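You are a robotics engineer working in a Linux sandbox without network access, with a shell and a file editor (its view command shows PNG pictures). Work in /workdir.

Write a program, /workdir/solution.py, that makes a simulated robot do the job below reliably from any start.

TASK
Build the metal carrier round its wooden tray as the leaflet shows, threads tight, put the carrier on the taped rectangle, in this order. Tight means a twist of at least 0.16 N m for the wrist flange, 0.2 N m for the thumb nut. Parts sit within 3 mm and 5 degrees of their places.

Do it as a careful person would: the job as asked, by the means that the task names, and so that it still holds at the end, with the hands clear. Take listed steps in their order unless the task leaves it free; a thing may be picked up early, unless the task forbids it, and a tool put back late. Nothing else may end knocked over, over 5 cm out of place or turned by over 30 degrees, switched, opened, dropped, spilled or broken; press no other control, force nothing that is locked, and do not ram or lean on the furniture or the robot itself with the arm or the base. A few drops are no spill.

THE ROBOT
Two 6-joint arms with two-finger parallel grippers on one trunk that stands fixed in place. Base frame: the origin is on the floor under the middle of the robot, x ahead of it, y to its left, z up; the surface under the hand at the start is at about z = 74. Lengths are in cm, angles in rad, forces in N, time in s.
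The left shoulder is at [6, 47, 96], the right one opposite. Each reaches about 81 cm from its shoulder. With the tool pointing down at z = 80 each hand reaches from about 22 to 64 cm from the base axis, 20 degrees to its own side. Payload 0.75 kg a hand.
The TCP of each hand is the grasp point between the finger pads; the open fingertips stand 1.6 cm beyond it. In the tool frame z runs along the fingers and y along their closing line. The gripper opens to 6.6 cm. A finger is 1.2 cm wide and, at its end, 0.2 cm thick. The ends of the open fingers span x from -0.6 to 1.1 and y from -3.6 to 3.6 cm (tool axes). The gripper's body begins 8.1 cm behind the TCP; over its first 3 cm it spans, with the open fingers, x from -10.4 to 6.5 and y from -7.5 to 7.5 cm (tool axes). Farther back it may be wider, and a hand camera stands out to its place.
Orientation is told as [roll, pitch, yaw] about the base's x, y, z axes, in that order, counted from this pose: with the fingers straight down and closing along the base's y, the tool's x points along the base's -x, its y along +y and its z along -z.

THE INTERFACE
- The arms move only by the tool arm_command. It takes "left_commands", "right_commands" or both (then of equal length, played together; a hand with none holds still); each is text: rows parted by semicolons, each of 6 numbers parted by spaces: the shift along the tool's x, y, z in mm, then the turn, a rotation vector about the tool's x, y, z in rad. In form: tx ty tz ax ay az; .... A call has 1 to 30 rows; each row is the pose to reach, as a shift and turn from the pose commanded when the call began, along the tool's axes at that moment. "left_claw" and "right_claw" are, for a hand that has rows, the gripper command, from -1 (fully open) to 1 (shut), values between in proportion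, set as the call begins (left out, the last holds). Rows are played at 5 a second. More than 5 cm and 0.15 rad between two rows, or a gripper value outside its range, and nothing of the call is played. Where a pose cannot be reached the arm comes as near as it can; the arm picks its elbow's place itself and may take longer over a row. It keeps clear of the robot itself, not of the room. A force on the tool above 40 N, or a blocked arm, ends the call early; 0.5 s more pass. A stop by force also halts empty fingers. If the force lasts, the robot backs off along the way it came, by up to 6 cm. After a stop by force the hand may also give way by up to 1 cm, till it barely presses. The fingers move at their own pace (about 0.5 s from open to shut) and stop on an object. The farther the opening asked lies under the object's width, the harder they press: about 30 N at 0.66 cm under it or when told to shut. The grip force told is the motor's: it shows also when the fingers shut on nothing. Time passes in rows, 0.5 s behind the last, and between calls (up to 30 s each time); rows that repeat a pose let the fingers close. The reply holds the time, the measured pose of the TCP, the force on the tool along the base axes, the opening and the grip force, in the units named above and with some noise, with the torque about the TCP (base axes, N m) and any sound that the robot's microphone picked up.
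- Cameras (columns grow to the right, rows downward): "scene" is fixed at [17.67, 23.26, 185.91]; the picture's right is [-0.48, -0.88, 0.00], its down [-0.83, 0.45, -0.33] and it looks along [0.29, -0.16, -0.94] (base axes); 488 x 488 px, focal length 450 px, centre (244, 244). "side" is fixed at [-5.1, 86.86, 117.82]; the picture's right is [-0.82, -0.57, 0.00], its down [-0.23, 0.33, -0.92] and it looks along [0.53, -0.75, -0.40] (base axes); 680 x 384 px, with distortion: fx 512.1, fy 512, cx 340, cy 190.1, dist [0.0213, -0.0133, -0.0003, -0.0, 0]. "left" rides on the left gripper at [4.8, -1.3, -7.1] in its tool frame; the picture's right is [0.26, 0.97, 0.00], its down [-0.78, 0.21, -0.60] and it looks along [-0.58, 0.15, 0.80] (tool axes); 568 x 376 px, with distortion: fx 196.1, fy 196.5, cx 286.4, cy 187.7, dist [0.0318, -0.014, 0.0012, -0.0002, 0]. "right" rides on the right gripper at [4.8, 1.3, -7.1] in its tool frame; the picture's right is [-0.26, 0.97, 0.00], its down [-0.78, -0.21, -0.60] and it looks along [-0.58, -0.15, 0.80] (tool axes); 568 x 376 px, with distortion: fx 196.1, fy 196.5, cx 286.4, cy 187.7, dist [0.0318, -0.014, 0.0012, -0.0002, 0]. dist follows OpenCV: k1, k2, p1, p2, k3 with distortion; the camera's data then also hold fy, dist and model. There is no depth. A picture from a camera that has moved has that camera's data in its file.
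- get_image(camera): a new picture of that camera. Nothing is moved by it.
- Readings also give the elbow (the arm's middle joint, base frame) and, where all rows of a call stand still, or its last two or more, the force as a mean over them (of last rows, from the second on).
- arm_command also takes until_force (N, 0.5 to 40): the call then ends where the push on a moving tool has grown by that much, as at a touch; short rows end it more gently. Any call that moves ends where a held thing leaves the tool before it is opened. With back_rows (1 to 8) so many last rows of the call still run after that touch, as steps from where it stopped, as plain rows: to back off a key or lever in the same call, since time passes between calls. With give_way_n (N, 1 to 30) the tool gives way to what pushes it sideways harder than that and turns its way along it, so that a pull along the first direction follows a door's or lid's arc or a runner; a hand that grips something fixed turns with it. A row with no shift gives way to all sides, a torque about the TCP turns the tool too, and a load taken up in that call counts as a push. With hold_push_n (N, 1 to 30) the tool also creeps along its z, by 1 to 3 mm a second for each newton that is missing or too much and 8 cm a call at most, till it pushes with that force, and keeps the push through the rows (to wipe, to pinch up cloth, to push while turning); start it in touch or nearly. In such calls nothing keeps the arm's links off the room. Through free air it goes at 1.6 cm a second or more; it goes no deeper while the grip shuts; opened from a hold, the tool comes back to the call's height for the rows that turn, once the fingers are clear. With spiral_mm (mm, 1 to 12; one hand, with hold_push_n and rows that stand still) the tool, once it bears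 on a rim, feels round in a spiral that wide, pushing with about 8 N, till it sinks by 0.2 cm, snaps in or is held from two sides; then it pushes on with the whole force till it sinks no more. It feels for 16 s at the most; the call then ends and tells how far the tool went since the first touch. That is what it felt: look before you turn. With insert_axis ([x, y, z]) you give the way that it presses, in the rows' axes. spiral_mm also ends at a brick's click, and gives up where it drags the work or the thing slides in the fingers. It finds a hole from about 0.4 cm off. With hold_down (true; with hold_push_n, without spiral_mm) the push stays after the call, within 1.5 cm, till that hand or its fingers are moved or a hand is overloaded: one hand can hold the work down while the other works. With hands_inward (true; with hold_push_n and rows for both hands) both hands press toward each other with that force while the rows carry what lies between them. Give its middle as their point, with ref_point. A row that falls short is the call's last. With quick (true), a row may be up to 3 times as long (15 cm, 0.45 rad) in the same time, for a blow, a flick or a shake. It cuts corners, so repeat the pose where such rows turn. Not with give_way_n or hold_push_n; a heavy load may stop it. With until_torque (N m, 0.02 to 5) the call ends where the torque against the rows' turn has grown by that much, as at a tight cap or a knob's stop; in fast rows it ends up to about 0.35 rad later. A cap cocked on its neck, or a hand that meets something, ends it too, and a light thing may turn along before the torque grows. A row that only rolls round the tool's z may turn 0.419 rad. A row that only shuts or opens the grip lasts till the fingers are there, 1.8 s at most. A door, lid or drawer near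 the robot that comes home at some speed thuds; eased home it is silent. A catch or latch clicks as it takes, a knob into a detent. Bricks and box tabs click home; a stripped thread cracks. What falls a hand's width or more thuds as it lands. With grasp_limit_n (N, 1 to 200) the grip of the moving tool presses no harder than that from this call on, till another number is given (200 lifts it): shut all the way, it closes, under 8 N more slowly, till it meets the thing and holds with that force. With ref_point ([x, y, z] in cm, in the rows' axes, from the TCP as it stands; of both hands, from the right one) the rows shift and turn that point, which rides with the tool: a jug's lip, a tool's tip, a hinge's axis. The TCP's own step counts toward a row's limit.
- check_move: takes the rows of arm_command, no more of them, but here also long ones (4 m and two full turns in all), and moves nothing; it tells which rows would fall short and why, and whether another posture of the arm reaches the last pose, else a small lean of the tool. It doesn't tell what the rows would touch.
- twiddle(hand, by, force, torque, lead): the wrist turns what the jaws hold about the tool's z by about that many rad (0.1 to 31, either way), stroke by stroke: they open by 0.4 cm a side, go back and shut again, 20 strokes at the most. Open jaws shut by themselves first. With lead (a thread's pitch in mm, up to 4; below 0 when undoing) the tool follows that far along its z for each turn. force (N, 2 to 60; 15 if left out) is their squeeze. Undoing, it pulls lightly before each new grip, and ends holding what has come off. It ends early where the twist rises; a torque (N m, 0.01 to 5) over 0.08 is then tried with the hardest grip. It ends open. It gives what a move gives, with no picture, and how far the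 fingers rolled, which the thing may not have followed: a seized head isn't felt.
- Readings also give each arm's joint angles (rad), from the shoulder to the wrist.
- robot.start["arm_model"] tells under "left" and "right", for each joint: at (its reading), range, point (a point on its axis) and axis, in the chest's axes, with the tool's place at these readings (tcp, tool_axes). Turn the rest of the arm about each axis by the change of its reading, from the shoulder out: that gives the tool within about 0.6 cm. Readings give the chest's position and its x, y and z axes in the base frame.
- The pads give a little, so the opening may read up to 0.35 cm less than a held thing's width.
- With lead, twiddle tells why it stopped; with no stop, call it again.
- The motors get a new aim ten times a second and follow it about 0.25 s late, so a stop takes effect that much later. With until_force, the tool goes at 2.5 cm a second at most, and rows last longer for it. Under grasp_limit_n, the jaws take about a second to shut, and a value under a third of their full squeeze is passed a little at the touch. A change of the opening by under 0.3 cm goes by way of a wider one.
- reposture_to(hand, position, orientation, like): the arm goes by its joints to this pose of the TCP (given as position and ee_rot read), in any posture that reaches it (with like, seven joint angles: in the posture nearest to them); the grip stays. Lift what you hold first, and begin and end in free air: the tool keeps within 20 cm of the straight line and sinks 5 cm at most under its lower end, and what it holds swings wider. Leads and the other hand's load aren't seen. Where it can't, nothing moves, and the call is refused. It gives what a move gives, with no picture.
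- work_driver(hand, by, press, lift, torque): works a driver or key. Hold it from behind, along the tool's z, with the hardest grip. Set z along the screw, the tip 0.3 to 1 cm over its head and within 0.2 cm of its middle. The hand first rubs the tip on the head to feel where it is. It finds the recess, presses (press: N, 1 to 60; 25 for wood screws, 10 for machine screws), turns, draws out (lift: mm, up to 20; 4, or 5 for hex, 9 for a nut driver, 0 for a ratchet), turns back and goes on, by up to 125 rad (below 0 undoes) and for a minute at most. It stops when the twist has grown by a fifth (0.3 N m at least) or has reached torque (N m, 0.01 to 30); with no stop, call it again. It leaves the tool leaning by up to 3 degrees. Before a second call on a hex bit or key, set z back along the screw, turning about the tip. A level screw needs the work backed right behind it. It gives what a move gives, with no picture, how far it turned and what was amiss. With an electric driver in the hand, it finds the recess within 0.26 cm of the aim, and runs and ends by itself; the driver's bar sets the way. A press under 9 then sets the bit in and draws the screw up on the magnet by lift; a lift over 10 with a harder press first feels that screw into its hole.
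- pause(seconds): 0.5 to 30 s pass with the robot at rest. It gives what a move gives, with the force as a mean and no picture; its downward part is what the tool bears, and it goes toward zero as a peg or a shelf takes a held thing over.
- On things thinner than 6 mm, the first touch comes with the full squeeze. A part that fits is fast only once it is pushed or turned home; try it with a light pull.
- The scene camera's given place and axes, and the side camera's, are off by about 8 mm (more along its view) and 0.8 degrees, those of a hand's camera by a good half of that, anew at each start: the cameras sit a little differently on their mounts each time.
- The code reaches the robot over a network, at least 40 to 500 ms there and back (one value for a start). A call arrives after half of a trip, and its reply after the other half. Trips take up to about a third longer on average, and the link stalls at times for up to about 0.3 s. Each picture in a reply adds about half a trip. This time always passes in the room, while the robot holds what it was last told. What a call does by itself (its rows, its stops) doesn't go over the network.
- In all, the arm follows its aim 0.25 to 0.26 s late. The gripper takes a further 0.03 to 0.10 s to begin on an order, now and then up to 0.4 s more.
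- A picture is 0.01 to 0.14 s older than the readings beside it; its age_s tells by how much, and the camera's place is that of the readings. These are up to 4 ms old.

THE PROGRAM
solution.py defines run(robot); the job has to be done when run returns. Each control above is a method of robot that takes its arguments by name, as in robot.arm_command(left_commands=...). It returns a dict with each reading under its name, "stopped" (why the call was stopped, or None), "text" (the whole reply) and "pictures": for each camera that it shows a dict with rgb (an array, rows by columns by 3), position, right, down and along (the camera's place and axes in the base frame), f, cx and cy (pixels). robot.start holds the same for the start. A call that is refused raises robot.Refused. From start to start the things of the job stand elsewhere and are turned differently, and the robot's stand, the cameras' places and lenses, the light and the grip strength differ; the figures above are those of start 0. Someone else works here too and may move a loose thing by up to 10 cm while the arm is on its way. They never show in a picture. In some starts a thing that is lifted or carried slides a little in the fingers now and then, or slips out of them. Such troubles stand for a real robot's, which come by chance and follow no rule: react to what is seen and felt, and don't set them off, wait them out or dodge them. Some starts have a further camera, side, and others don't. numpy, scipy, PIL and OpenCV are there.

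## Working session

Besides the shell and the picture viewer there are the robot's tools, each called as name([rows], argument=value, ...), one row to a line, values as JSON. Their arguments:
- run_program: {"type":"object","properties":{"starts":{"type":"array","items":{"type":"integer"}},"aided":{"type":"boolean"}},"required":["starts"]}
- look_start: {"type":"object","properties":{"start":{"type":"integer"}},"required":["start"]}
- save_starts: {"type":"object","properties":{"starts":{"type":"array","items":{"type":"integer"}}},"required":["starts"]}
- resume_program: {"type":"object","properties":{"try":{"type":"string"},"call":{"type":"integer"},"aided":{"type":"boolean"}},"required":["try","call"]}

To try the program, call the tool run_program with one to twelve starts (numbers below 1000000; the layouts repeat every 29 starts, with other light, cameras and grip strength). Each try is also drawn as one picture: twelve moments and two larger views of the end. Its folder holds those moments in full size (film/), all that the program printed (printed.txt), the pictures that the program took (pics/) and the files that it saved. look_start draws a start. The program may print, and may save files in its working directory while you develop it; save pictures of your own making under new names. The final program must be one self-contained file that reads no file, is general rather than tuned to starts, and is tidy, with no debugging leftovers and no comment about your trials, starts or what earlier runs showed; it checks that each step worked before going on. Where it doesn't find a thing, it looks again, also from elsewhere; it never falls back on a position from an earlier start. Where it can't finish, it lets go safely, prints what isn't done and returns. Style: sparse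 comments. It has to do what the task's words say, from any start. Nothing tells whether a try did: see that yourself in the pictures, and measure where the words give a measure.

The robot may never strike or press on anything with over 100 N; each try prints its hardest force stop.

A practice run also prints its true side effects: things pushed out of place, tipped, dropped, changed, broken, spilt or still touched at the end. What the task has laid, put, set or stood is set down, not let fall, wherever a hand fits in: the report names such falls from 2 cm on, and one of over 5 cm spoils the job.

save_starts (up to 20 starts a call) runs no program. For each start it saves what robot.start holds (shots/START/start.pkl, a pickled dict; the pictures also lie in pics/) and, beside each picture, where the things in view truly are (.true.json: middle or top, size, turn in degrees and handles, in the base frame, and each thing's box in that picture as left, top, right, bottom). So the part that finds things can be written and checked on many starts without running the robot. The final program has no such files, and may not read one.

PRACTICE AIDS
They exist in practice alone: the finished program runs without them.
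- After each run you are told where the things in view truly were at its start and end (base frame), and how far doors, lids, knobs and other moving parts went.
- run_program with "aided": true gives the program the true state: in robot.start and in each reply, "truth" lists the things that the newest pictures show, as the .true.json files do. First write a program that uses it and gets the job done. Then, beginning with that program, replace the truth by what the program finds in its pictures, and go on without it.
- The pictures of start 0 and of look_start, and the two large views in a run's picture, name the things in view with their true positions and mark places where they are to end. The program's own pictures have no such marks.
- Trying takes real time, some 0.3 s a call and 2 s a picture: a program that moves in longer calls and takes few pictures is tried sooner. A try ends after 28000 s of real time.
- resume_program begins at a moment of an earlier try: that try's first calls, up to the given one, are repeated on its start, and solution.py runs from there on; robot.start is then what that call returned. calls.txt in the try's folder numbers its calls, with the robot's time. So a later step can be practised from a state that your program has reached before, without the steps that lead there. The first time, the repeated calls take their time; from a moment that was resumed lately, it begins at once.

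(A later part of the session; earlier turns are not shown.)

```bash
cd /workdir && cat src/i_hands.py
```

```text
# ---------------------------------------------------------------- taking and putting

class Grips:
    """Ways to hold a thing: tool poses in its frame that bring a point of the pads to one of the given points.

    Shut with a skew on a flat thing, the pads bring it into line with them once it is free: that is held.
    """

    def __init__(self, points, yaws, leans, width, gape, above, pad, skews=(0,), askew=20.0, extra=0.0, press=0.0):
        k, yaw, lean, self.skew = grid(range(len(points)), yaws, np.radians(leans), np.radians(skews)).T
        points, canted = np.array(points, float)[k.astype(int)], Rz(yaw) @ Rx(self.skew)
        points[:, 2] += np.maximum((TIP[2] - pad[2]) * (np.cos(lean) - 1) + 0.46 * np.abs(np.sin(lean)), 0)
        self.pose, self.held = (Pose(points - R @ pad, R) for R in (canted @ Ry(lean) @ DOWN, Rz(yaw) @ Ry(lean) @ DOWN))
        self.up, self.cost = canted[:, :, 2], extra + 2 * lean ** 2 + askew * np.abs(self.skew)
        self.width, self.gape, self.above, self.pad, self.press = width, gape, above, pad, press

    def __getitem__(self, i):
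        some = copy.copy(self)
        for name in ("pose", "held", "up", "cost", "skew"):
            setattr(some, name, getattr(self, name)[i])
        return some

    def over(self, pose, height):
        return pose @ self.pose.shifted(height * self.up)


LEANS, FAR = np.arange(-45, 46, 15), (15, 25, 35, 41, 45, 48, 53, -15, -30, -40, -48, -55)
HANDLES = Grips(grid((-HANDLE, HANDLE), (0, -2, 2), [HANDLE_Z]), ACROSS, LEANS[1:-1], 0.95, 3.0, 2.2, vec(0.3, 0, 0.3),
                np.outer(SIDES, (7, 18, 28, 37, 46, 55)).ravel(), 1.0)
HANDLES.cost += 0.5 * np.abs(HANDLES.pose(HANDLES.pad)[:, 1])
PLATES = Grips(grid([0], (-2.8, -1.9, 1.9, 2.8), [14.15]), ACROSS, LEANS, 0.38, 2.2, 2.1, vec(0.43, 0, 0.65),
               (0, -6, 6, -12, 12, -18, 18, -24, 24, -29, 29))
PLATES.cost += np.abs(PLATES.pose(PLATES.pad)[:, 1]) * np.where(PLATES.skew, 1.5, 0.3)
GRIPS = {
    "carrier": HANDLES[HANDLES.up[:, 0] * HANDLES.pose.p[:, 0] > 0],
    "tray": Grips([(0, s * 8.745, 1.63) for s in SIDES], ENDS, LEANS, 0.35, 1.25, 1.4, vec(0.43, 0, 1.1)),
    "cartridge": Grips([(x, 0, -0.08) for x in (-0.8, -2, -3.2, 0.2)], ENDS, LEANS, 1.85, 2.9, 1.6, vec(0.43, 0, 1.3),
                       (0, -6, 6), 40.0, press=0.15),
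    "plate": PLATES,
    "head": Grips([(0, 0, 2.0)], ENDS, LEANS, 3.55, 5.2, 3.2, vec(0.43, 0, 0.7)),
    "nut": Grips([(0, 0, 1.0)], ROUND, [0], 2.45, 3.8, 1.6, vec(0, 0, 0.85)),
    "flange": Grips([(0, 0, 3.1)], ROUND, [0], 4.1, 5.6, 2.1, vec(0, 0, 0.3)),
    "coupler": Grips([(0, 0, 1.8)], ROUND, [0], 1.45, 3.0, 2.5, vec(0.3, 0, 0.5)),
}
FETCHING = {
    "head": Grips([(0, 0, 4.0)], ROUND, FAR[:7], 0.55, 2.0, 1.5, vec(0.43, 0, 1.1), extra=8),
    "nut": Grips([(0, 0, 1.0)], ROUND, FAR, 2.45, 3.8, 1.6, vec(0.43, 0, 1.1)),
    "flange": Grips([(0, 0, 3.1)], ROUND, FAR, 4.1, 5.6, 1.9, vec(0.43, 0, 0.8)),
    "coupler": Grips([(0, 0, z) for z in (2.0, 2.6)], ROUND, FAR, 1.4, 3.0, 1.9, vec(0.43, 0, 0.9)),
}
IN_HAND = spread(0.12, 0.05, 0.12, 0.01, 0.025, 0.01)


def variants(thing):
    """The turns about the upright that leave a thing as it is."""
    return Pose(R=Rz(np.arange(0, 2 * PI - 0.01, thing.period or PI / 12)))


class Hands(Bench):
    """Picks things up, sets them down, and passes them over the table from arm to arm."""

    def effort(self, arm, thing, poses, height):
        return np.maximum(arm.strain(poses, thing.weight), arm.strain(poses.shifted(height * EZ)))

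    def passable(self, arm, room, poses, way, gap=-0.03):
        """Which tool poses the hand can come to from that far off."""
        free, way = np.ones(len(poses.p), bool), way + 0 * poses.p
        for share in (0, 0.4, 1):
            free[free] = room(joints(arm.name, poses[free].shifted(share * way[free]))) > gap
        return free

    def usable(self, arm, thing, grips, pose):
        """Those of the grips by which an arm can take a thing at that pose, the cheapest first."""
        grips, height = grips[:], grips.above + 1
        grips.cost = grips.cost + self.effort(arm, thing, pose @ grips.pose, height)
        grips = grips[np.argsort(grips.cost)[:min(160, np.isfinite(grips.cost).sum())]]
        room = self.room(arm, *[thing] * (thing is not self.carrier), width=grips.gape)
        return grips[self.passable(arm, room, pose @ grips.pose, height * grips.up @ pose.R.T)]

    def landing(self, arm, thing, grips, targets, height, gape, gap=-0.03):
        """Cost, grip and target of the cheapest way to put a thing, held by one of the grips, at one of the targets."""
        k, g = grid(range(len(targets.p)), range(len(grips.cost))).T.astype(int)
        poses = targets[k] @ grips.held[g]
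        cost = grips.cost[g] + self.effort(arm, thing, poses, height)
        order = np.argsort(cost)[:np.isfinite(cost).sum()]
        room = self.room(arm, thing, width=gape - 0.35)
        for some in np.split(order, range(24, len(order), 24)):
            for i in some[self.passable(arm, room, poses[some], height * EZ, gap)]:
                return cost[i], grips[g[i]], k[i]
        return np.inf, None, None

    def come_to(self, arm, thing, grip):
        """Brings the open fingers round a thing."""
        if abs(arm.width - grip.gape) > 0.2:
            arm.jaws(grip.gape)
        self.travel(arm, grip.over(thing.pose, grip.above + 1))
        for _ in range(3):
            self.measure([self.picture(arm)], thing)
            goal, over = (grip.over(thing.pose, height) for height in (0, grip.above))
            if not np.isfinite(arm.strain(goal)) or self.room(arm, thing, width=grip.gape)(joints(arm.name, goal)[None]) < -0.3:
                raise Trouble(f"the {thing.name} has to be taken another way")
            near = norm((arm.pose.p - over.p)[:2]) < 0.5 + norm(grip.up[:2])
            arm.line(over, 0.8)
            if near:
                break
        arm.settle(over, within=0.15, height=0.4, tries=3)
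        done = arm.line(goal, 0.6, free=False)
        if done and arm.pose.p[2] > goal.p[2] + 0.3:
            done = arm.line(goal.shifted(max(goal.p[2] - arm.pose.p[2], -0.7) * EZ), 0.3, free=False)
        if not done or arm.pose.p[2] > goal.p[2] + 0.45:
            raise Trouble(f"the fingers do not get round the {thing.name}")
        arm.settle(goal, within=0.11, height=0.12 + grip.press, tries=4)
        if grip.press:
            arm.line(arm.pose.shifted(-grip.press * (1 + (thing.play is ASTRAY)) * EZ), 0.3, free=False)
            arm.rest()

    def grasp(self, arm, thing, grip):
        self.come_to(arm, thing, grip)
        gently = bool(grip.skew) and thing in self.plates
        shut = arm.jaws(0, 8 if gently else 5, grasp_limit_n=13 if gently else 200)
        if not shut or arm.squeeze < 5 or not -0.35 < arm.width - grip.width < 0.3 + 2 * abs(grip.skew) * gently:
            if thing.play is ASTRAY and arm.width < 0.15:
                self.dismiss(thing)
            self.let_go(arm, grip.gape, grip.above + 1)
            raise Trouble(f"the fingers miss the {thing.name}")
        arm.grip = grip

    def take(self, arm, thing, grip, lift=3.8):
        self.grasp(arm, thing, grip)
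        thing.origin = thing.pose
        rel = grip.held.inv if grip.skew else arm.pose.inv @ thing.pose
        rel = rel.shifted(-rel(grip.held(grip.pad))[1] * EY)
        swing = lever(rel.p - grip.pad)
        thing.ride(arm, rel, swing @ IN_HAND @ swing.T * (1 if thing.period else 0.3))
        arm.bear(thing.weight)
        arm.rise(lift, 0.5)
        if grip.skew:
            arm.jaws(0, 4, grasp_limit_n=200)
        self.check_hold(arm)
        self.measure([self.picture(arm)], thing)

    def let_go(self, arm, opening, height):
        arm.bear(0)
        arm.rest()
        arm.jaws(opening, 4, grasp_limit_n=200)
        arm.rise(height, 0.6)

    def set_down(self, arm, target):
        thing = self.holding(arm)
        self.travel(arm, (target @ thing.rel.inv).shifted(2.8 * EZ))
        self.check_hold(arm)
        self.measure([self.picture(arm)], thing)
        goal = target @ thing.rel.inv
        arm.line(goal.shifted(0.8 * EZ), 0.8)
        arm.line(goal.shifted(-0.25 * EZ), 0.35, free=False)
        thing.stand(thing.pose)
        self.let_go(arm, arm.grip.gape, arm.grip.above + 1)
        self.measure([self.picture(arm)], thing)

    def free_spots(self, thing, keep_out=()):
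        """Poses at which a thing would stand clear of the table's edge, of the other things and of these shapes."""
        lo, hi = self.table.min(0), self.table.max(0)
        at = grid(np.arange(lo[0], hi[0], 2.0), np.arange(lo[1], hi[1], 2.0), np.arange(0, thing.period or 0.1, PI / 12))
        at = at[np.min([norm(at[:, :2] - s[:2], axis=1) for s in SHOULDER.values()], 0) < 66]
        x, y = thing.shape.boxes[0, 1, :2]
        line, spots = np.linspace((y - x, 0, 1), (x - y, 0, 1), 1 + int(x - y)), flat(*at.T)
        spots = spots[self.inland(spots(line)).min(1) > y + 1.5]
        boxes = boxes_of([(t.shape, t.pose) for t in self.placed(thing, *self.arms)] + list(keep_out))
        return spots[np.concatenate([box_gaps(boxes, spots[i:i + 300](line), y) for i in range(0, len(spots.p), 300)]) > 2.3]

    def relay_plan(self, thing, taker, suits, keep_out=()):
        """Arm, grip and target that bring a thing to a place that suits, or else nearer to the taker; and if it suits."""
        spots, turns = self.free_spots(thing, keep_out), variants(thing)[::1 if thing.period else 2]
        worth = np.min([g.cost + taker.strain(spots @ g.pose, thing.weight) for g in GRIPS[thing.name][::1 if thing.period else 6]], 0)
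        worth = np.minimum(worth + 0.02 * norm(spots.p - thing.pose.p, axis=1), norm(spots.p - SHOULDER[taker.name], axis=1) / 3)
        plans = []
        for arm, kind in itertools.product(self.arms, (GRIPS, FETCHING)):
            grips = self.usable(arm, thing, kind[thing.name], thing.pose) if thing.name in kind else ()
            if not thing.period:
                grips = grips[np.sort(np.unique(grips.held.R[:, 2].round(2), axis=0, return_index=True)[1])]
            near = np.flatnonzero(norm((spots.p - SHOULDER[arm.name])[:, :2], axis=1) < 73)
            near = near[np.argsort(worth[near])[:700]]
            for grip in grips[:6]:
                cost = arm.strain(spots[near][:, None] @ turns @ grip.held, thing.weight).min(1)
                cost = worth[near] + 0.4 * (grip.cost + cost)
                plans += [(c, i, arm, grip) for c, i in zip(cost, near) if c < np.inf]
        tried, chosen = [], None
        for _, i, arm, grip in sorted(plans, key=lambda plan: plan[0]):
            key = np.r_[spots.p[i, :2], 8 * spots[i].yaw, 9 * (arm is taker), 9 * grip.held.R[2]]
            if tried and norm(key - tried, axis=1).min() < 3.5:
                continue
            tried.append(key)
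            k = self.landing(arm, thing, grip[None], spots[i] @ turns, 2.5, grip.gape)[2]
            if k is not None and suits(spots[i]):
                return (arm, grip, spots[i] @ turns[k]), True
            if k is not None and not chosen and norm(spots.p[i] - thing.pose.p) > 6:
                chosen = arm, grip, spots[i] @ turns[k]
            if len(tried) > (80 if chosen else 400):
                break
        return chosen, False

    def graspable(self, thing):
        return any(self.usable(arm, thing, kind[thing.name], thing.pose).cost.size
                   for arm in self.arms for kind in (GRIPS, FETCHING))

    def carry(self, thing, arm, grip, target):
        self.take(arm, thing, grip)
        self.set_down(arm, target)

    def make_way(self, thing, taker, keep_out):
        """Moves another loose thing that keeps both hands from this one."""
        def frees(pose):
            with self.supposing():
                other.stand(pose)
                return self.graspable(thing)

        for other in self.loose():
            if other is not thing and frees(flat(999, 0)):
                plan, good = self.relay_plan(other, taker, frees, keep_out)
                if good:
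                    return self.carry(other, *plan)

    def relay(self, thing, taker, suits=lambda pose: True, keep_out=(), anyhow=True):
        """Tells whether the thing was moved."""
        if anyhow and not self.graspable(thing):
            self.make_way(thing, taker, keep_out)
        plan, good = self.relay_plan(thing, taker, suits, keep_out)
        if good or plan and anyhow:
            self.carry(thing, *plan)
            return True
        return False
```

```bash
cd /workdir && cat src/j_carrier.py src/l_run.py
```

```text
# ---------------------------------------------------------------- sliding the carrier

FOOT = np.array([(-10.6, -9.4), (-4, -10.8), (4, -10.8), (10.6, -9.4), (10.6, -5), (13.6, -4.5), (13.6, 4.5), (10.6, 5),
                 (10.6, 9.4), (-10.6, 9.4), (-10.6, 5), (-13.6, 4.5), (-13.6, -4.5), (-10.6, -5)])
FOOT = np.r_[np.linspace(FOOT, np.roll(FOOT, 1, 0), 4, endpoint=False).reshape(-1, 2), grid((-5, 5), (-5, 5))]
FOOT = np.c_[FOOT, np.full(len(FOOT), 0.2)]


def glide(*poses):
    """Table poses in small steps from one of these to the next."""
    out = [np.r_[poses[0].p[:2], poses[0].yaw][None]]
    for pose in poses[1:]:
        last = out[-1][-1]
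        d = np.r_[pose.p[:2] - last[:2], wrap(pose.yaw - last[2])]
        out.append(np.linspace(last, last + d, 2 + int(norm(d * (1, 1, 13)) / 0.7))[1:])
    return flat(*np.vstack(out).T)


def trail(start, goal, side, bow):
    """Table poses along a curve on which the carrier follows the handle on that side like a trailer."""
    t = np.linspace(0, 1, 90)[:, None]
    pull = side * norm(goal.p - start.p) / 3
    a, b, c, d = start.p, start.p + bow[0] * pull * start.R[:, 0], goal.p - bow[1] * pull * goal.R[:, 0], goal.p
    at = (1 - t) ** 3 * a + 3 * t * (1 - t) ** 2 * b + 3 * t * t * (1 - t) * c + t ** 3 * d
    heading = side * ((1 - t) ** 2 * (b - a) + 2 * t * (1 - t) * (c - b) + t * t * (d - c))
    return flat(*at.T[:2], np.arctan2(heading[:, 1], heading[:, 0]))


class Mover(Hands):
    """Slides the carrier over the table by its handles."""

    def berth(self, poses):
        """The gap between the carrier at these poses and the table's edge or the things that stay where they are."""
        boxes = boxes_of((t.shape, t.pose) for t in self.placed(self.carrier, *self.arms, *self.loose()))
        gaps = [box_gaps(boxes, poses[i:i + 200](FOOT), 0) for i in range(0, len(poses.p), 200)]
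        return np.minimum(np.concatenate(gaps), self.inland(poses.p) - 10.5)

    def course(self, goal, tries=1):
        """Of so many free paths for the carrier the one with the least in its way, or None."""
        start, paths = self.carrier.pose, []
        need = min(1.5, self.berth(start[None])[0] - 0.2, self.berth(goal[None])[0] - 0.2)
        for wide in np.linspace(0, 1, 120):
            shares = 0.5 + wide * rng.uniform(-0.5, 0.5, 2).repeat(3)
            middle = start.nudged(shares * goal.minus(start) + 9 * wide * rng.normal(size=6) * (1, 1, 0, 0, 0, 0.02))
            path = glide(start, middle, goal)
            if self.berth(path).min() > need - wide:
                paths.append(path)
            if len(paths) == tries:
                break
        return min(paths, key=lambda path: len(path.p) + 25 * len(self.in_way(path)), default=None)

    def swept(self, path):
        return [(self.carrier.shape, pose) for pose in path[::-3]]

    def in_way(self, path):
        boxes = boxes_of(self.swept(path))
        return [t for t in self.loose() if box_gaps(boxes, t.pose(t.shape.balls()[:, :3]), t.shape.balls()[:, 3]) < 1.2]

    def towing(self, path, side=0):
        """The arm and grip that take the carrier farthest along a path, and through how many of its poses."""
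        plans = []
        for arm in self.arms:
            grips = self.usable(arm, self.carrier, GRIPS["carrier"], path[0])
            for grip in grips[side * grips.pose.p[:, 0] >= 0]:
                cost = grip.cost + arm.strain(path @ grip.pose)
                n = np.argmax(np.r_[cost, np.inf] > max(7, cost[0] + 1))
                plans.append((cost[:n].max() - 30 * n / len(cost), n, arm, grip))
        best = None
        for score, n, arm, grip in sorted(plans, key=lambda plan: plan[0])[:40]:
            if best and best[0] <= score:
                break
            gaps = self.room(arm, self.carrier, width=grip.gape)(joints(arm.name, path[:n] @ grip.pose))
            free = np.argmax(np.r_[gaps, -9] < min(0.8, gaps[0] - 0.2))
            score += 30 * (n - free) / len(path.p)
            if free >= min(5, len(path.p)) and not (best and best[0] <= score):
                best = score, arm, grip, free
        return best and best[1:]

    def drag(self, path, side=0, within=0.6):
        """Slides the carrier along a path for as far as one grip takes it and it keeps to the path."""
        carrier = self.carrier
        plan = self.towing(path, side) or self.towing(path)
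        if not plan:
            raise Trouble("neither hand gets at the carrier's handles")
        arm, grip, n = plan
        self.grasp(arm, carrier, grip)
        rel, handle = carrier.pose.inv @ arm.pose, grip.pose(grip.pad)

        def pull(poses):
            done = arm.follow([np.r_[[arm.angles], joints(arm.name, poses @ rel)]], 0.7, free=False)
            carrier.stand(arm.pose @ rel.inv, 0.6, 0.06)
            self.measure([self.picture(arm)], carrier)
            return done and arm.width > 0.5 and norm(arm.pose(grip.pad) - carrier.pose(handle)) < 1.5

        try:
            for i in range(1, n, 20):
                stretch_of = path[i:min(i + 20, n)]
                if not pull(stretch_of) or norm(carrier.pose.minus(stretch_of[-1]) * (1, 1, 0, 0, 0, 13)) > 3.5:
                    return
            lead = np.zeros(3)
            for _ in range(4 * (n == len(path.p))):
                miss = (path[-1](handle) - carrier.pose(handle)) * (1, 1, 0)
                lead = lead + 0.8 * miss
                if norm(miss) < within or not pull(glide(carrier.pose, path[-1].shifted(lead))[1:]):
                    return
        finally:
            arm.rest()
            arm.jaws(grip.gape, 4)
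            arm.line(arm.pose.shifted((grip.above + 0.5) * carrier.pose.R @ grip.up), 0.8, free=False)

    def review(self):
        """Makes sure from above that the loose things still are where they were."""
        for arm in self.arms:
            self.park(arm)
        view = self.picture(self.scene)
        for thing in [t for t in (self.carrier, self.tray, *self.loose()) if t.mark]:
            fit = self.fit(view, thing, thing.pose, thing.mark.cov + spread(0.3, 0.3, 0.01, 0.001, 0.001, 0.01), True)
            if (fit.part < 0.3 or fit.share + fit.tint < 1.4) and not self.confirm(thing):
                thing.lose()
                self.find(thing)

    def shift_carrier(self, goal):
        path, drags = None, 0
        for _ in range(12):
            if norm(goal.minus(self.carrier.pose) * (1, 1, 0, 0, 0, 13)) < 1.6 + 0.5 * drags:
                return
            self.review()
            path = path or self.course(goal, 12)
            if path is None:
                raise Trouble("the carrier has no free way")
            blocking = self.in_way(path)
            if not blocking:
                self.drag(path)
                drags += 1
            if not any([self.relay(thing, self.builder, keep_out=self.swept(path)) for thing in blocking]):
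                path = None
        raise Trouble("the carrier does not get to its place")

    def station(self, cost, suits):
        """The cheapest free place for the carrier that suits; cost rates an array of poses."""
        now = self.carrier.pose
        spots = flat(*grid(np.arange(26, 66, 1.5), np.arange(-45, 46, 1.5), now.yaw + np.arange(-7, 8) * PI / 12).T)
        price = cost(spots) + 0.03 * norm(spots.p - now.p, axis=1) + 0.8 * np.abs(wrap(spots.yaw - now.yaw))
        spots, price = spots[np.isfinite(price)], price[np.isfinite(price)]
        gap = self.berth(spots)
        price = np.where(gap > 1.2, price + np.maximum(3.5 - gap, 0), np.inf)
        for i in peaks(np.c_[spots.p, 12 * spots.R[:, :2, 0]], -price, 2.5, 60):
            if self.course(spots[i]) is not None:
                with self.supposing():
                    for thing in self.in_way(spots[i][None]):
                        thing.lose()
                    self.carrier.stand(spots[i])
                    if suits():
                        return spots[i]
        raise Trouble("there is no place to build the carrier")

    def deliver(self):
        """Slides the carrier onto the middle of the rectangle."""
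        carrier, handles = self.carrier, vec((-HANDLE, 0, 0), (HANDLE, 0, 0))
        self.confirm(self.tape)
        for _ in range(12):
            goals = self.tape.pose @ variants(self.tape) @ Pose((0, 0.7, 0))
            start = carrier.pose
            goal = goals[np.argmax(goals.R[:, :, 0] @ start.R[:, 0])]
            misses = norm((goal(handles) - start(handles))[:, :2], axis=1)
            if misses.max() < 0.3:
                return
            path, side = glide(start, goal), SIDES[misses.argmax()]
            if norm(goal.p - start.p) > 12:
                side = np.sign((goal.p - start.p) @ goal.R[:, 0])
                paths = [trail(start, goal, side, bow) for bow in grid((1, 0.7, 0.45), (1, 1.4))]
                path = max(paths, key=lambda poses: min(self.berth(poses).min(), 1))
                if self.berth(path).min() < 0:
                    path, side = self.course(goal), 0
            self.drag(path, side, 0.12)
            view = self.look(carrier.pose.p + 6 * EZ, 30, 38) if norm(goal.p - carrier.pose.p) < 6 else None
            if view:
                self.spot(view, self.tape)
                self.measure([view], carrier)
        raise Trouble("the carrier does not come to rest on the rectangle")


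def run(robot):
    job = Job(robot)
    steps = job.steps()
    for i, (_, step) in enumerate(steps):
        try:
            step()
        except (Trouble, robot.Refused) as trouble:
            job.undone += [f"{', '.join(name for name, _ in steps[i:])} ({trouble})"]
            break
    job.withdraw()
    print("Not done: " + "; ".join(job.undone) if job.undone else "The carrier is built and stands on the rectangle.")
```

```bash
cd /workdir && cat src/k_job.py
```

```text
# ---------------------------------------------------------------- the job

TOP = FRAME + 15.0
HOVER, STROKE, LEAD, WRIST_FRICTION = 0.7, 2.85, 0.1, 0.055
SEARCH = np.r_[[(0, 0, 0)] * 2, circle((0, 0, 0), 0.11, 5)[[0, 2, 4, 1, 3]], circle((0, 0, 0), 0.2, 5)[[0, 2, 4, 1, 3]]]
SEATED = spread(0.1, 0.1, 0.03, 0.002, 0.002, 0.01)


class Seat:
    """The place of a part on its base.

    The part first meets something at the height of the mouth and slides down to that of the floor, which is seen to
    within slack. Its points have to be brought within so much of their places, or else it is swayed by so much along x
    and y. The other hand's camera watches from that try on. The fingers open to gape. A thread has to take that twist.
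    """

    def __init__(self, base, at, mouth, points, within, gape, yaw=0.0, play=SEATED, floor=0.0, slack=0.3,
                 sway=(0.25, 0.25), watched=None, twist=0.0):
        self.base, self.rel, self.mouth, self.floor, self.slack = base, Pose(at, Rz(yaw)), mouth, floor, slack
        self.points, self.within, self.sway, self.gape = np.array(points, float), within, sway, gape
        self.play, self.watched, self.twist, self.thing = play, watched, twist, None

    @property
    def pose(self):
        return self.base.pose @ self.rel

    def nearest(self, thing, pose):
        """The seated pose that is nearest to a pose of the thing."""
        rel = self.pose.inv @ pose
        if thing.name == "cartridge":
            return self.pose @ Pose(R=Rx(np.arctan2(rel.R[2, 1], rel.R[2, 2])))
        return self.pose @ Pose(R=Rz(rel.yaw - (wrap(rel.yaw, thing.period) if thing.period else 0)))

    def miss(self, thing):
        """How a thing lies off the seat, in the seat's axes."""
        return both(self.pose.R.T) @ thing.pose.minus(self.nearest(thing, thing.pose))

    def holds(self, thing):
        miss = self.miss(thing)
        return np.abs(miss[:2]).max() < 0.6 and -0.6 < miss[2] < self.floor + self.slack and norm(miss[3:]) < 0.065

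    def adopt(self, thing, play):
        """Lets a thing ride on the base where it is, turned by its symmetry to match the seat."""
        thing.ride(self.base, self.base.pose.inv @ thing.pose @ self.nearest(thing, thing.pose).inv @ self.pose, play)


class Job(Mover):
    def __init__(self, robot):
        super().__init__(robot)
        self.builder, self.witness, self.undone = self.left, [], []
        carrier, head = self.carrier, self.head
        axis, ends, feet = [(0, 0, 0)], [(-6.8, 0, 0), (6.8, 0, 0)], [(0, -6, 0), (0, 6, 0)]
        self.tray_seat = Seat(carrier, (0, 0, FRAME), 2.1, oblong(7.3, 6, 0), 0.08, 1.2, sway=(0.5, 0.4), watched=0)
        self.grooves = [Seat(self.tray, (0, PITCH * (i - 2), 1.35), 1.85, ends, 0.09,
                             2.8 if i % 4 else 2.3, PI * i, IN_GROOVE, 0, 0.5, (0.4, 0.2), 1) for i in range(5)]
        self.slots = [Seat(carrier, (s * SLOT, 0, FRAME), 2.15, feet, 0.08, 1.4, sway=(0.6, 0),
                           play=spread(0.04, 0.08, 0.03, 0.003, 0.02, 0.005), watched=0) for s in SIDES]
        self.head_seat = Seat(carrier, (0, 0, TOP), ROD_TOP - TOP, [(-ROD, 0, 0), (ROD, 0, 0)], 0.06, 5.2, sway=(0.4, 0.4),
                              play=spread(0.03, 0.03, 0.04, 0.01, 0.003, 0.003), watched=0)
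        self.rods = [Seat(head, (s * ROD, 0, 0.78), ROD_TOP - TOP - 0.78, axis, 0.05, 3.3, floor=0.6, twist=0.2) for s in SIDES]
        self.stud = Seat(head, (0, 0, 3.26), 1.34, axis, 0.05, 5.2, floor=0.55, twist=0.16)
        self.nipples = [Seat(head, (s * NIPPLE, 0, 3.16), 1.14, axis, 0.05, 2.6, floor=0.45) for s in SIDES]
        self.seats = {"tray": [self.tray_seat], "cartridge": self.grooves, "plate": self.slots, "head": [self.head_seat],
                      "nut": self.rods, "flange": [self.stud], "coupler": self.nipples}
        self.nests = {"cartridge": [Seat(self.pad, t.home.p, 0.75, ends, 0.15, 2.8, yaw, IN_GROOVE, 0, 0.5)
                                    for t in self.cartridges for yaw in ENDS],
                      "plate": [Seat(self.rack, t.home.p, 1.75, feet, 0.08, 1.4, sway=(0.6, 0), watched=0) for t in self.plates]}
        self.nooks += [(name, s.base, s.rel.shifted(s.floor * EZ)) for name in self.seats for s in self.seats[name]]

    def prepare(self):
        self.survey()
        for arm in self.arms:
            self.calibrate(arm, 6)
        for thing in self.missing():
            self.find(thing)
        self.builder = min(self.arms, key=lambda arm: norm(self.pad.pose.p - SHOULDER[arm.name]))
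        for thing in self.loose():
            if not any(s.mark is thing.mark and s.eye is not self.scene for s in self.sightings) and not self.confirm(thing):
                self.dismiss(thing)
                self.find(thing)
        self.find_tips()

    def find_tips(self):
        """Sees which way each cartridge points."""
        unsure = [t for t in self.cartridges if t.base is self.pad]
        for _ in range(5):
            view = self.look(self.pad.pose.p + EZ, 22, 30)
            if view and self.spot(view, self.pad):
                for thing in list(unsure):
                    play = turned(thing.play, self.pad.pose.R)
                    fits = [self.fit(view, thing, pose, 2 * play) for pose in thing.pose @ Pose(R=Rz(ENDS))]
                    worse, better = sorted(fits, key=lambda fit: fit.score)
                    if better.part > 0.6 and better.score > max(0.95, worse.score + 0.15):
                        thing.ride(self.pad, thing.home @ Pose(R=Rz(ENDS[fits.index(better)])), thing.play)
                        unsure.remove(thing)
            if not unsure:
                return
        raise Trouble("the cartridges are not made out")

    def route_to(self, thing, seat, pose=None):
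        """Cost and grip of the builder's cheapest way to take a thing straight to a seat."""
        grips = self.usable(self.builder, thing, GRIPS[thing.name], pose or thing.pose)
        grips = grips if thing.period else grips[:1]
        return self.landing(self.builder, thing, grips, seat.pose @ variants(thing), seat.mouth + 1.5, seat.gape)[:2]

    def pairing(self, things, seats):
        """The things in the order of the seats that they go to most easily."""
        costs = np.array([[min(self.route_to(t, seat)[0], 99 - 5 * i) for t in things] for i, seat in enumerate(seats)])
        return [things[i] for i in linear_sum_assignment(costs)[1]]

    def handy(self, thing, seat):
        """A test of poses: whether the builder could easily take the thing from there to the seat."""
        return lambda pose: self.route_to(thing, seat, pose)[0] < 6

    def free_nests(self, thing):
        """The empty places of a thing's holder, those farthest from the side plates first."""
        others = [t.pose.p for t in self.placed(thing) if t.name == thing.name]
        nests = [nest for nest in self.nests.get(thing.name, ()) if all(norm(p - nest.pose.p) > 1.5 for p in others)]
        return sorted(nests, key=lambda nest: -norm(nest.pose.p - self.rack.pose.p))

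    def regrip(self, thing, seat):
        """Moves a thing within its holder to where it can be taken better; tells whether it could."""
        for nest in self.free_nests(thing):
            grip = self.route_to(thing, nest)[1]
            if grip and self.route_to(thing, seat, nest.pose)[1]:
                self.take(self.builder, thing, grip)
                self.lodge(thing, nest)
                return True
        return False

    def fetch(self, things, seat):
        """Gets one of the things into the builder's hand, held so that it can go to the seat."""
        if any(t.on(self.carrier) for t in things):
            things = [t for t in things if t.on(self.carrier)]
        elif seat in self.grooves:
            things = self.pairing(things, [s for s in self.grooves if not s.thing])[:1]
        for _ in range(4):
            cost, grip, thing = min(((*self.route_to(t, seat), t) for t in things), key=lambda plan: plan[0])
            if cost < (7 if thing.name in FETCHING else np.inf):
                return self.take(self.builder, thing, grip)
            nearest = sorted(things, key=lambda t: norm(t.pose.p - seat.pose.p))
            if not any(self.relay(t, self.builder, self.handy(t, seat)) if t.name in FETCHING else self.regrip(t, seat)
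                       for t in nearest):
                break
        if not grip:
            raise Trouble(f"the {things[0].name} cannot be brought to its place")
        self.take(self.builder, thing, grip)

    def target(self, arm, targets, height, gape):
        """That of the targets to which the hand gets what it holds best, or None."""
        thing, grip = self.holding(arm), copy.copy(arm.grip)
        grip.held = thing.rel.inv
        for gap in (-0.03, -0.6):
            k = self.landing(arm, thing, grip[None], targets, height, gape, gap)[2]
            if k is not None:
                return targets[k]
        return None

    def put_aside(self, arm, anyhow=False):
        """Puts what the hand holds back into its holder, or on the table near by."""
        thing = self.holding(arm)
        for nest in self.free_nests(thing) * (not anyhow):
            if self.target(arm, nest.pose @ variants(thing), nest.mouth + 1.5, nest.gape):
                return self.lodge(thing, nest)
        if anyhow or thing.name not in self.nests:
            spots = self.free_spots(thing).shifted(0.95 * (thing in self.cartridges) * EZ)
            spots = spots[np.argsort(norm(spots.p - thing.pose.p, axis=1))[:400]][:, None] @ variants(thing)
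            target = self.target(arm, Pose(spots.p.reshape(-1, 3), spots.R.reshape(-1, 3, 3)), 2.5, arm.grip.gape)
            if target:
                return self.set_down(arm, target)
        raise Trouble(f"there is no place to put the {thing.name} down")

    def bring(self, arm, thing, seat):
        target = self.target(arm, seat.pose @ variants(thing), seat.mouth + 1.5, seat.gape)
        if not target:
            self.put_aside(arm)
            raise Trouble(f"the {thing.name} has to be taken anew")
        self.travel(arm, (target @ thing.rel.inv).shifted((seat.mouth + 2.3) * EZ))

    def watch(self, arm, thing):
        """Brings the other hand's camera to where it sees what this hand's own tells least."""
        def rate(sights):
            in_line = np.maximum(0.5 - np.abs(unit(sights) @ arm.pose.R[:, 1]), 0)
            return 50 * (unit(sights)[:, 2] - 0.6) ** 2 + (25 if upright else 8) * in_line + 0.3 * norm(sights, axis=1)

        upright, other = thing in self.plates, self.other(arm)
        other.jaws(OPEN, 2)
        self.witness = [other] * bool(self.approach(thing.pose.p + 3 * upright * EZ, 22, 38, [other], 1.0, rate))

    def sight(self, arm, thing, seat):
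        """The tool's pose with the thing seated, by what the cameras show of both."""
        self.check_hold(arm)
        self.measure([self.picture(eye) for eye in self.witness + [arm]], thing, seat.base)
        return seat.nearest(thing, thing.pose) @ thing.rel.inv

    def align(self, arm, thing, seat):
        """Brings a thing near the mouth of its seat; gives the tool's pose with the thing seated."""
        for _ in range(4):
            goal = self.sight(arm, thing, seat)
            over, points = goal.shifted((seat.mouth + HOVER) * EZ), thing.rel(seat.points)
            miss = over(points) - arm.pose(points)
            if np.abs(miss).max() < 0.65:
                break
            if miss[:, 2].max() > 0.3:
                arm.rise(miss[:, 2].max() + 0.2)
            arm.line(over.shifted(0.2 * EZ), 0.6)
        return goal

    def feel(self, arm, thing, seat):
        """Sways a thing to and fro through its place under a light push."""
        t = np.linspace(0, 1, 31)[1:, None]
        bearing = PI * t + rng.uniform(0, PI)
        path = np.sin(6 * PI * t) * np.c_[np.cos(bearing), np.sin(bearing)] if seat.sway[1] else np.sin(4 * PI * t) * (1, 0)
        path = (path * seat.sway) @ seat.pose.R[:, :2].T
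        down = thing.pose.p - arm.pose(-WRIST * EZ)
        arm.press(3)
        arm.sway(np.cross(down, path) / (down @ down))

    def lower(self, arm, thing, seat, goal):
        """Goes down by short stages, feeling round where it is held up; tells whether it got to the floor."""
        def height():
            return (arm.pose @ thing.rel).p[2] - (goal @ thing.rel).p[2]

        patience = 2 if thing.period else 1
        for _ in range(16):
            before = height()
            arm.line(goal.shifted(max(before - 0.75, seat.floor - 0.3) * EZ), 0.3, free=False)
            if arm.snapped or height() < seat.floor + seat.slack - 0.02 - 0.1 * (height() < before - 0.1):
                return True
            if height() > before - 0.2:
                if not patience:
                    return False
                patience -= 1
                self.feel(arm, thing, seat)
        return False

    def click(self, arm, seat):
        """Pushes a coupler on, harder each time; once it is heard to latch, the fingers open under a light push."""
        for force in (5, 8, 11):
            if not arm.snapped:
                arm.press(force)
        if arm.snapped:
            arm.press(1)
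            arm.play(arm.aim.shifted(np.zeros((4, 3))), seat.gape)
            if not arm.snapped:
                arm.jaws(0, 4)
        return arm.snapped

    def aim(self, arm, thing, seat, offset):
        """Holds a thing right over the mouth of its seat; gives the tool's pose with the thing seated."""
        for _ in range(1 + 2 * len(self.witness)):
            goal, points = self.align(arm, thing, seat).shifted(offset), thing.rel(seat.points)
            before = arm.pose(points)
            arm.settle(goal.shifted((seat.mouth - 0.1) * EZ), points, seat.within, 0.2, 10, HOVER, 0.015)
            if np.abs(arm.pose(points) - before).max() < 0.25:
                break
        return goal

    def insert(self, arm, thing, seat):
        """Dips a thing into the mouth of its seat, again and again round it if need be, and lowers it."""
        for i, offset in enumerate(SEARCH):
            if i == seat.watched:
                self.watch(arm, thing)
            arm.snapped = False
            goal = self.aim(arm, thing, seat, offset)
            arm.dip(goal.p[2] + seat.mouth - 0.6)
            if self.lower(arm, thing, seat, goal):
                if seat in self.nipples:
                    if self.click(arm, seat):
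                        return thing.put(seat.nearest(thing, thing.pose))
                else:
                    self.sight(arm, thing, seat)
                    if seat.holds(thing):
                        return
            arm.rise(goal.p[2] + seat.mouth + HOVER + 0.2 - arm.pose.p[2], 0.5)
        raise Trouble(f"the {thing.name} does not go into its place")

    def inspect(self, thing, seat):
        """Makes sure that a thing that has been let go sits right, looking from elsewhere if it does not seem to."""
        views = [self.picture(eye) for eye in self.witness + [self.builder]]
        for more in (True, True, False):
            try:
                self.measure(views, thing)
                if seat.holds(thing):
                    return
            except Unseen:
                if not more:
                    raise
            if more:
                thing.rel = thing.home
                views = list(filter(None, [self.look(thing.pose.p + EZ, 14 + thing.radius, 22 + thing.radius)])) or views
        raise Trouble(f"the {thing.name} does not sit right")

    def lodge(self, thing, seat):
        """Puts the thing that the builder holds into a seat, and sees that it is there."""
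        arm, self.witness = self.builder, []
        self.bring(arm, thing, seat)
        self.insert(arm, thing, seat)
        if thing in self.plates:
            arm.settle(seat.nearest(thing, thing.pose) @ thing.rel.inv, within=0.08, height=0.5, lean=0.03)
        seat.adopt(thing, 4 * SEATED + seat.play + spread(0, 0, 0.3 * seat.floor, 0, 0, 0))
        self.let_go(arm, seat.gape, arm.grip.above + 1)
        if seat in self.nipples and not arm.snapped:
            raise Trouble("the coupler has come unlatched")
        self.inspect(thing, seat)
        thing.home, thing.play = seat.rel.shifted(seat.floor * bool(seat.twist) * EZ), seat.play

    def install(self, things, seat):
        if self.holding(self.builder) not in things:
            self.fetch(things, seat)
        thing = self.holding(self.builder)
        self.lodge(thing, seat)
        seat.thing = thing

    def poise(self, seat, spun, aside=0.0):
        """Brings the open fingers round a screwed part, with the wrist rolled so far and the part aside of its axis."""
        arm, thing, grips = self.builder, seat.thing, GRIPS[seat.thing.name][:]
        grips.gape, grips.pad, grips.pose = seat.gape, grips.pad + aside * EX, grips.pose @ Pose(-aside * EX)
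        rolls = SIGN[arm.name] * (joints(arm.name, thing.pose @ grips.pose)[:, 5] - arm.x[5])
        grip = grips[np.argmin(np.abs(rolls - spun))]
        self.come_to(arm, thing, grip)
        return grip

    def unhand(self, seat, grip):
        """Lets go of a screwed part; twisting the flange may have turned the whole carrier."""
        self.let_go(self.builder, seat.gape, grip.above + 1)
        if seat is self.stud:
            self.carrier.stand(self.carrier.pose, 0.4, 0.2)
            self.confirm(self.carrier)

    def screw(self, seat, gap=-1.0):
        """Runs a part down its thread stroke by stroke, till that gap is left or it is snug."""
        arm, thing = self.builder, seat.thing
        thing.play = seat.play + spread(0, 0, 0.1, 0, 0, 0)
        grip = self.poise(seat, 0.15 - STROKE)
        for _ in range(13):
            arm.jaws(0, 4)
            start, height = arm.spun, thing.home.p[2] - seat.rel.p[2]
            if abs(arm.width - grip.width) > 0.3:
                break
            angle = min(STROKE - start, 2 * PI * max(height - gap, 0) / LEAD)
            snug = not arm.roll(angle, 0.4 if height > 0.15 else 0.28, until_torque=0.12) or arm.twist > 0.19
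            drop = LEAD * (arm.spun - start) / (2 * PI)
            thing.rel = thing.home = thing.home.shifted(-min(height, drop) * EZ)
            if snug or height - drop < gap + 0.02:
                return self.unhand(seat, grip)
            arm.jaws(seat.gape)
            arm.roll(-STROKE - arm.spun)
            with contextlib.suppress(Unseen):
                self.measure([self.picture(arm)], thing)
            arm.settle(Pose((thing.pose @ grip.pose).p, Rz(arm.pose.yaw + PI) @ DOWN), [grip.pad], 0.12, 0.2, 4, lean=0.025)
        self.unhand(seat, grip)
        raise Trouble(f"the {thing.name} does not run down its thread")

    def wrench(self, seat):
        """Turns a snug part on by small steps, in the middle of the pads.

        Gives the twist that it took, and whether that is ample or all that the fingers can give.
        """
        arm, felt, narrowest, done = self.builder, [0.0, 0.0], OPEN, False
        grip = self.poise(seat, -1.0, TIP[0])
        arm.jaws(0, 5)
        while len(felt) < 16 and abs(arm.width - grip.width) < 0.3 and not done:
            narrowest = min(narrowest, arm.width)
            arm.roll(0.1, 0.04, 4, TIP[0])
            felt.append(arm.twist - WRIST_FRICTION)
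            done = min(felt[-2:]) > seat.twist + 0.1
            if arm.width > narrowest + 0.035 and max(felt) > 0.8 * seat.twist and not done:
                done = arm.roll(0.38, about=TIP[0])
        self.unhand(seat, grip)
        return np.sort(felt)[-2:].mean(), done

    def tighten(self, seat):
        best = 0.0
        for _ in range(5):
            twist, done = self.wrench(seat)
            best = max(best, twist)
            if done and best > seat.twist:
                break
            if twist < 0.08:
                self.screw(seat)
        self.witness, seat.floor, seat.thing.home = [], 0.05, seat.rel
        self.inspect(seat.thing, seat)
        if best < seat.twist:
            self.undone.append(f"a {seat.thing.name} took a twist of only {best:.2f} N m")

    def fasten(self, things, seats):
        """Screws parts on. None is tightened before all are down, as one nut alone would lever the head up."""
        for seat in seats:
            self.fill(things, seats[:1 + seats.index(seat)])
            self.persist(self.screw, seat, -1.0 if seat is seats[-1] else 0.17)
        for seat in seats[:-1]:
            self.persist(self.screw, seat)
        for seat in seats:
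            self.persist(self.tighten, seat)

    def built(self, thing):
        return any(seat.thing is thing for seat in self.seats.get(thing.name, ()))

    def recover(self, trouble):
        """Frees the hands of what they do not hold, and finds again what has gone astray."""
        for arm in self.arms:
            if arm not in self.parked:
                if not self.holding(arm) and arm.width < 1.2:
                    arm.jaws(1.4)
                if self.room(arm)(arm.angles[None]) < 0.5:
                    arm.rise(2.5)
        if isinstance(trouble, Unseen):
            thing, root = trouble.thing, trouble.thing.stack[0]
            if thing.base in self.arms:
                thing.play = 2 * thing.play
            elif not self.confirm(root):
                root.lose()
            elif thing is not root and not self.built(thing) and not self.confirm(thing):
                thing.origin = thing.pose
                thing.lose()
        for thing in self.missing():
            self.find(thing)

    def persist(self, step, *args):
        for _ in range(5):
            try:
                return step(*args)
            except Trouble as trouble:
                self.recover(trouble)
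        step(*args)

    def fill(self, things, seats):
        for seat in seats:
            if not seat.thing:
                self.persist(self.install, [t for t in things if not self.built(t)], seat)

    def place_for_tray(self):
        arm, seat = self.builder, self.tray_seat

        def cost(spots):
            grips = self.usable(arm, self.tray, GRIPS["tray"], self.tray.pose)
            seats = spots[:, None] @ seat.rel @ variants(self.tray)
            return np.min([g.cost + arm.strain(seats @ g.held).min(1) for g in grips] + [np.full(len(spots.p), 99)], 0)

        if self.route_to(self.tray, seat)[0] > 8:
            self.shift_carrier(self.station(cost, lambda: self.route_to(self.tray, seat)[0] < 6))

    def gather(self, station):
        """Fetches early the parts that the carrier, built at that place, would cut off."""
        @contextlib.contextmanager
        def finished():
            names = list(self.seats)
            earlier = [zip([t for t in self.things if t.name == name], self.seats[name])
                       for name in names[names.index("plate"):names.index(thing.name)]]
            with self.supposing(*itertools.chain(*earlier)):
                for other in self.loose():
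                    if other is not thing:
                        other.lose()
                self.carrier.stand(station)
                yield self.seats[thing.name]

        def handy(pose):
            with finished() as seats:
                return all(self.handy(thing, seat)(pose) for seat in seats)

        def later():
            twins = [t for t in self.things if t.name == thing.name and t is not thing]
            with finished() as seats, self.supposing(*zip(twins, seats)):
                return self.relay_plan(thing, self.builder, self.handy(thing, seats[-1]))

        swept = self.swept(self.course(station, 12) or station[None])
        for thing in self.loose():
            for _ in range(3):
                plan, good = (None, True) if handy(thing.pose) else later()
                if good or not self.relay(thing, self.builder, handy, swept, not plan):
                    break

    def place_for_building(self):
        def cost(spots):
            wrists = spots(vec((-ROD, 0, TOP + 5 + WRIST), (ROD, 0, TOP + 5 + WRIST), (0, 0, TOP + 9 + WRIST)))
            reach = norm(wrists - SHOULDER[self.builder.name], axis=2)
            askew = 2 * np.abs(wrap(spots.yaw - self.tape.pose.yaw, PI))
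            return np.where(reach.max(1) < 58, ((np.maximum(reach - 51, 0) / 2.5) ** 2).sum(1) + askew, np.inf)

        def suits():
            if not all(any(self.route_to(t, seat)[1] for t in self.cartridges) for seat in self.grooves):
                return False
            with self.supposing():
                for seat in self.slots:
                    cost, plate = min(((self.route_to(t, seat)[0], t) for t in self.plates if t.on(self.rack)),
                                      key=lambda plan: plan[0])
                    plate.ride(seat.base, seat.rel, seat.play)
                    if cost == np.inf:
                        return False
            here = self.carrier.pose
            with self.supposing(*zip(self.plates, self.slots), (self.head, self.head_seat)):
                return self.towing(glide(here, here.shifted(8 * unit(self.tape.pose.p - here.p))))

        station = self.station(cost, suits)
        self.gather(station)
        self.shift_carrier(station)
        self.gather(self.carrier.pose)

    def withdraw(self):
        """Puts down what the hands still hold, and takes them clear."""
        for arm in self.arms:
            for anyhow in (False, True):
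                with contextlib.suppress(Trouble, self.robot.Refused):
                    if self.holding(arm):
                        self.put_aside(arm, anyhow)
        for arm in self.arms:
            with contextlib.suppress(Trouble, self.robot.Refused):
                self.park(arm)

    def steps(self):
        return [("finding the parts", self.prepare),
                ("room for the tray", lambda: self.persist(self.place_for_tray)),
                ("the tray", lambda: self.fill([self.tray], [self.tray_seat])),
                ("room for building", lambda: self.persist(self.place_for_building)),
                ("the cartridges", lambda: self.fill(self.cartridges, self.grooves)),
                ("the side plates", lambda: self.fill(self.plates, self.slots)),
                ("the head", lambda: self.fill([self.head], [self.head_seat])),
                ("the thumb nuts", lambda: self.fasten(self.nuts, self.rods)),
                ("the flange", lambda: self.fasten([self.flange], [self.stud])),
                ("the couplers", lambda: self.fill(self.couplers, self.nipples)),
                ("the carrier onto the rectangle", lambda: self.persist(self.deliver))]
```

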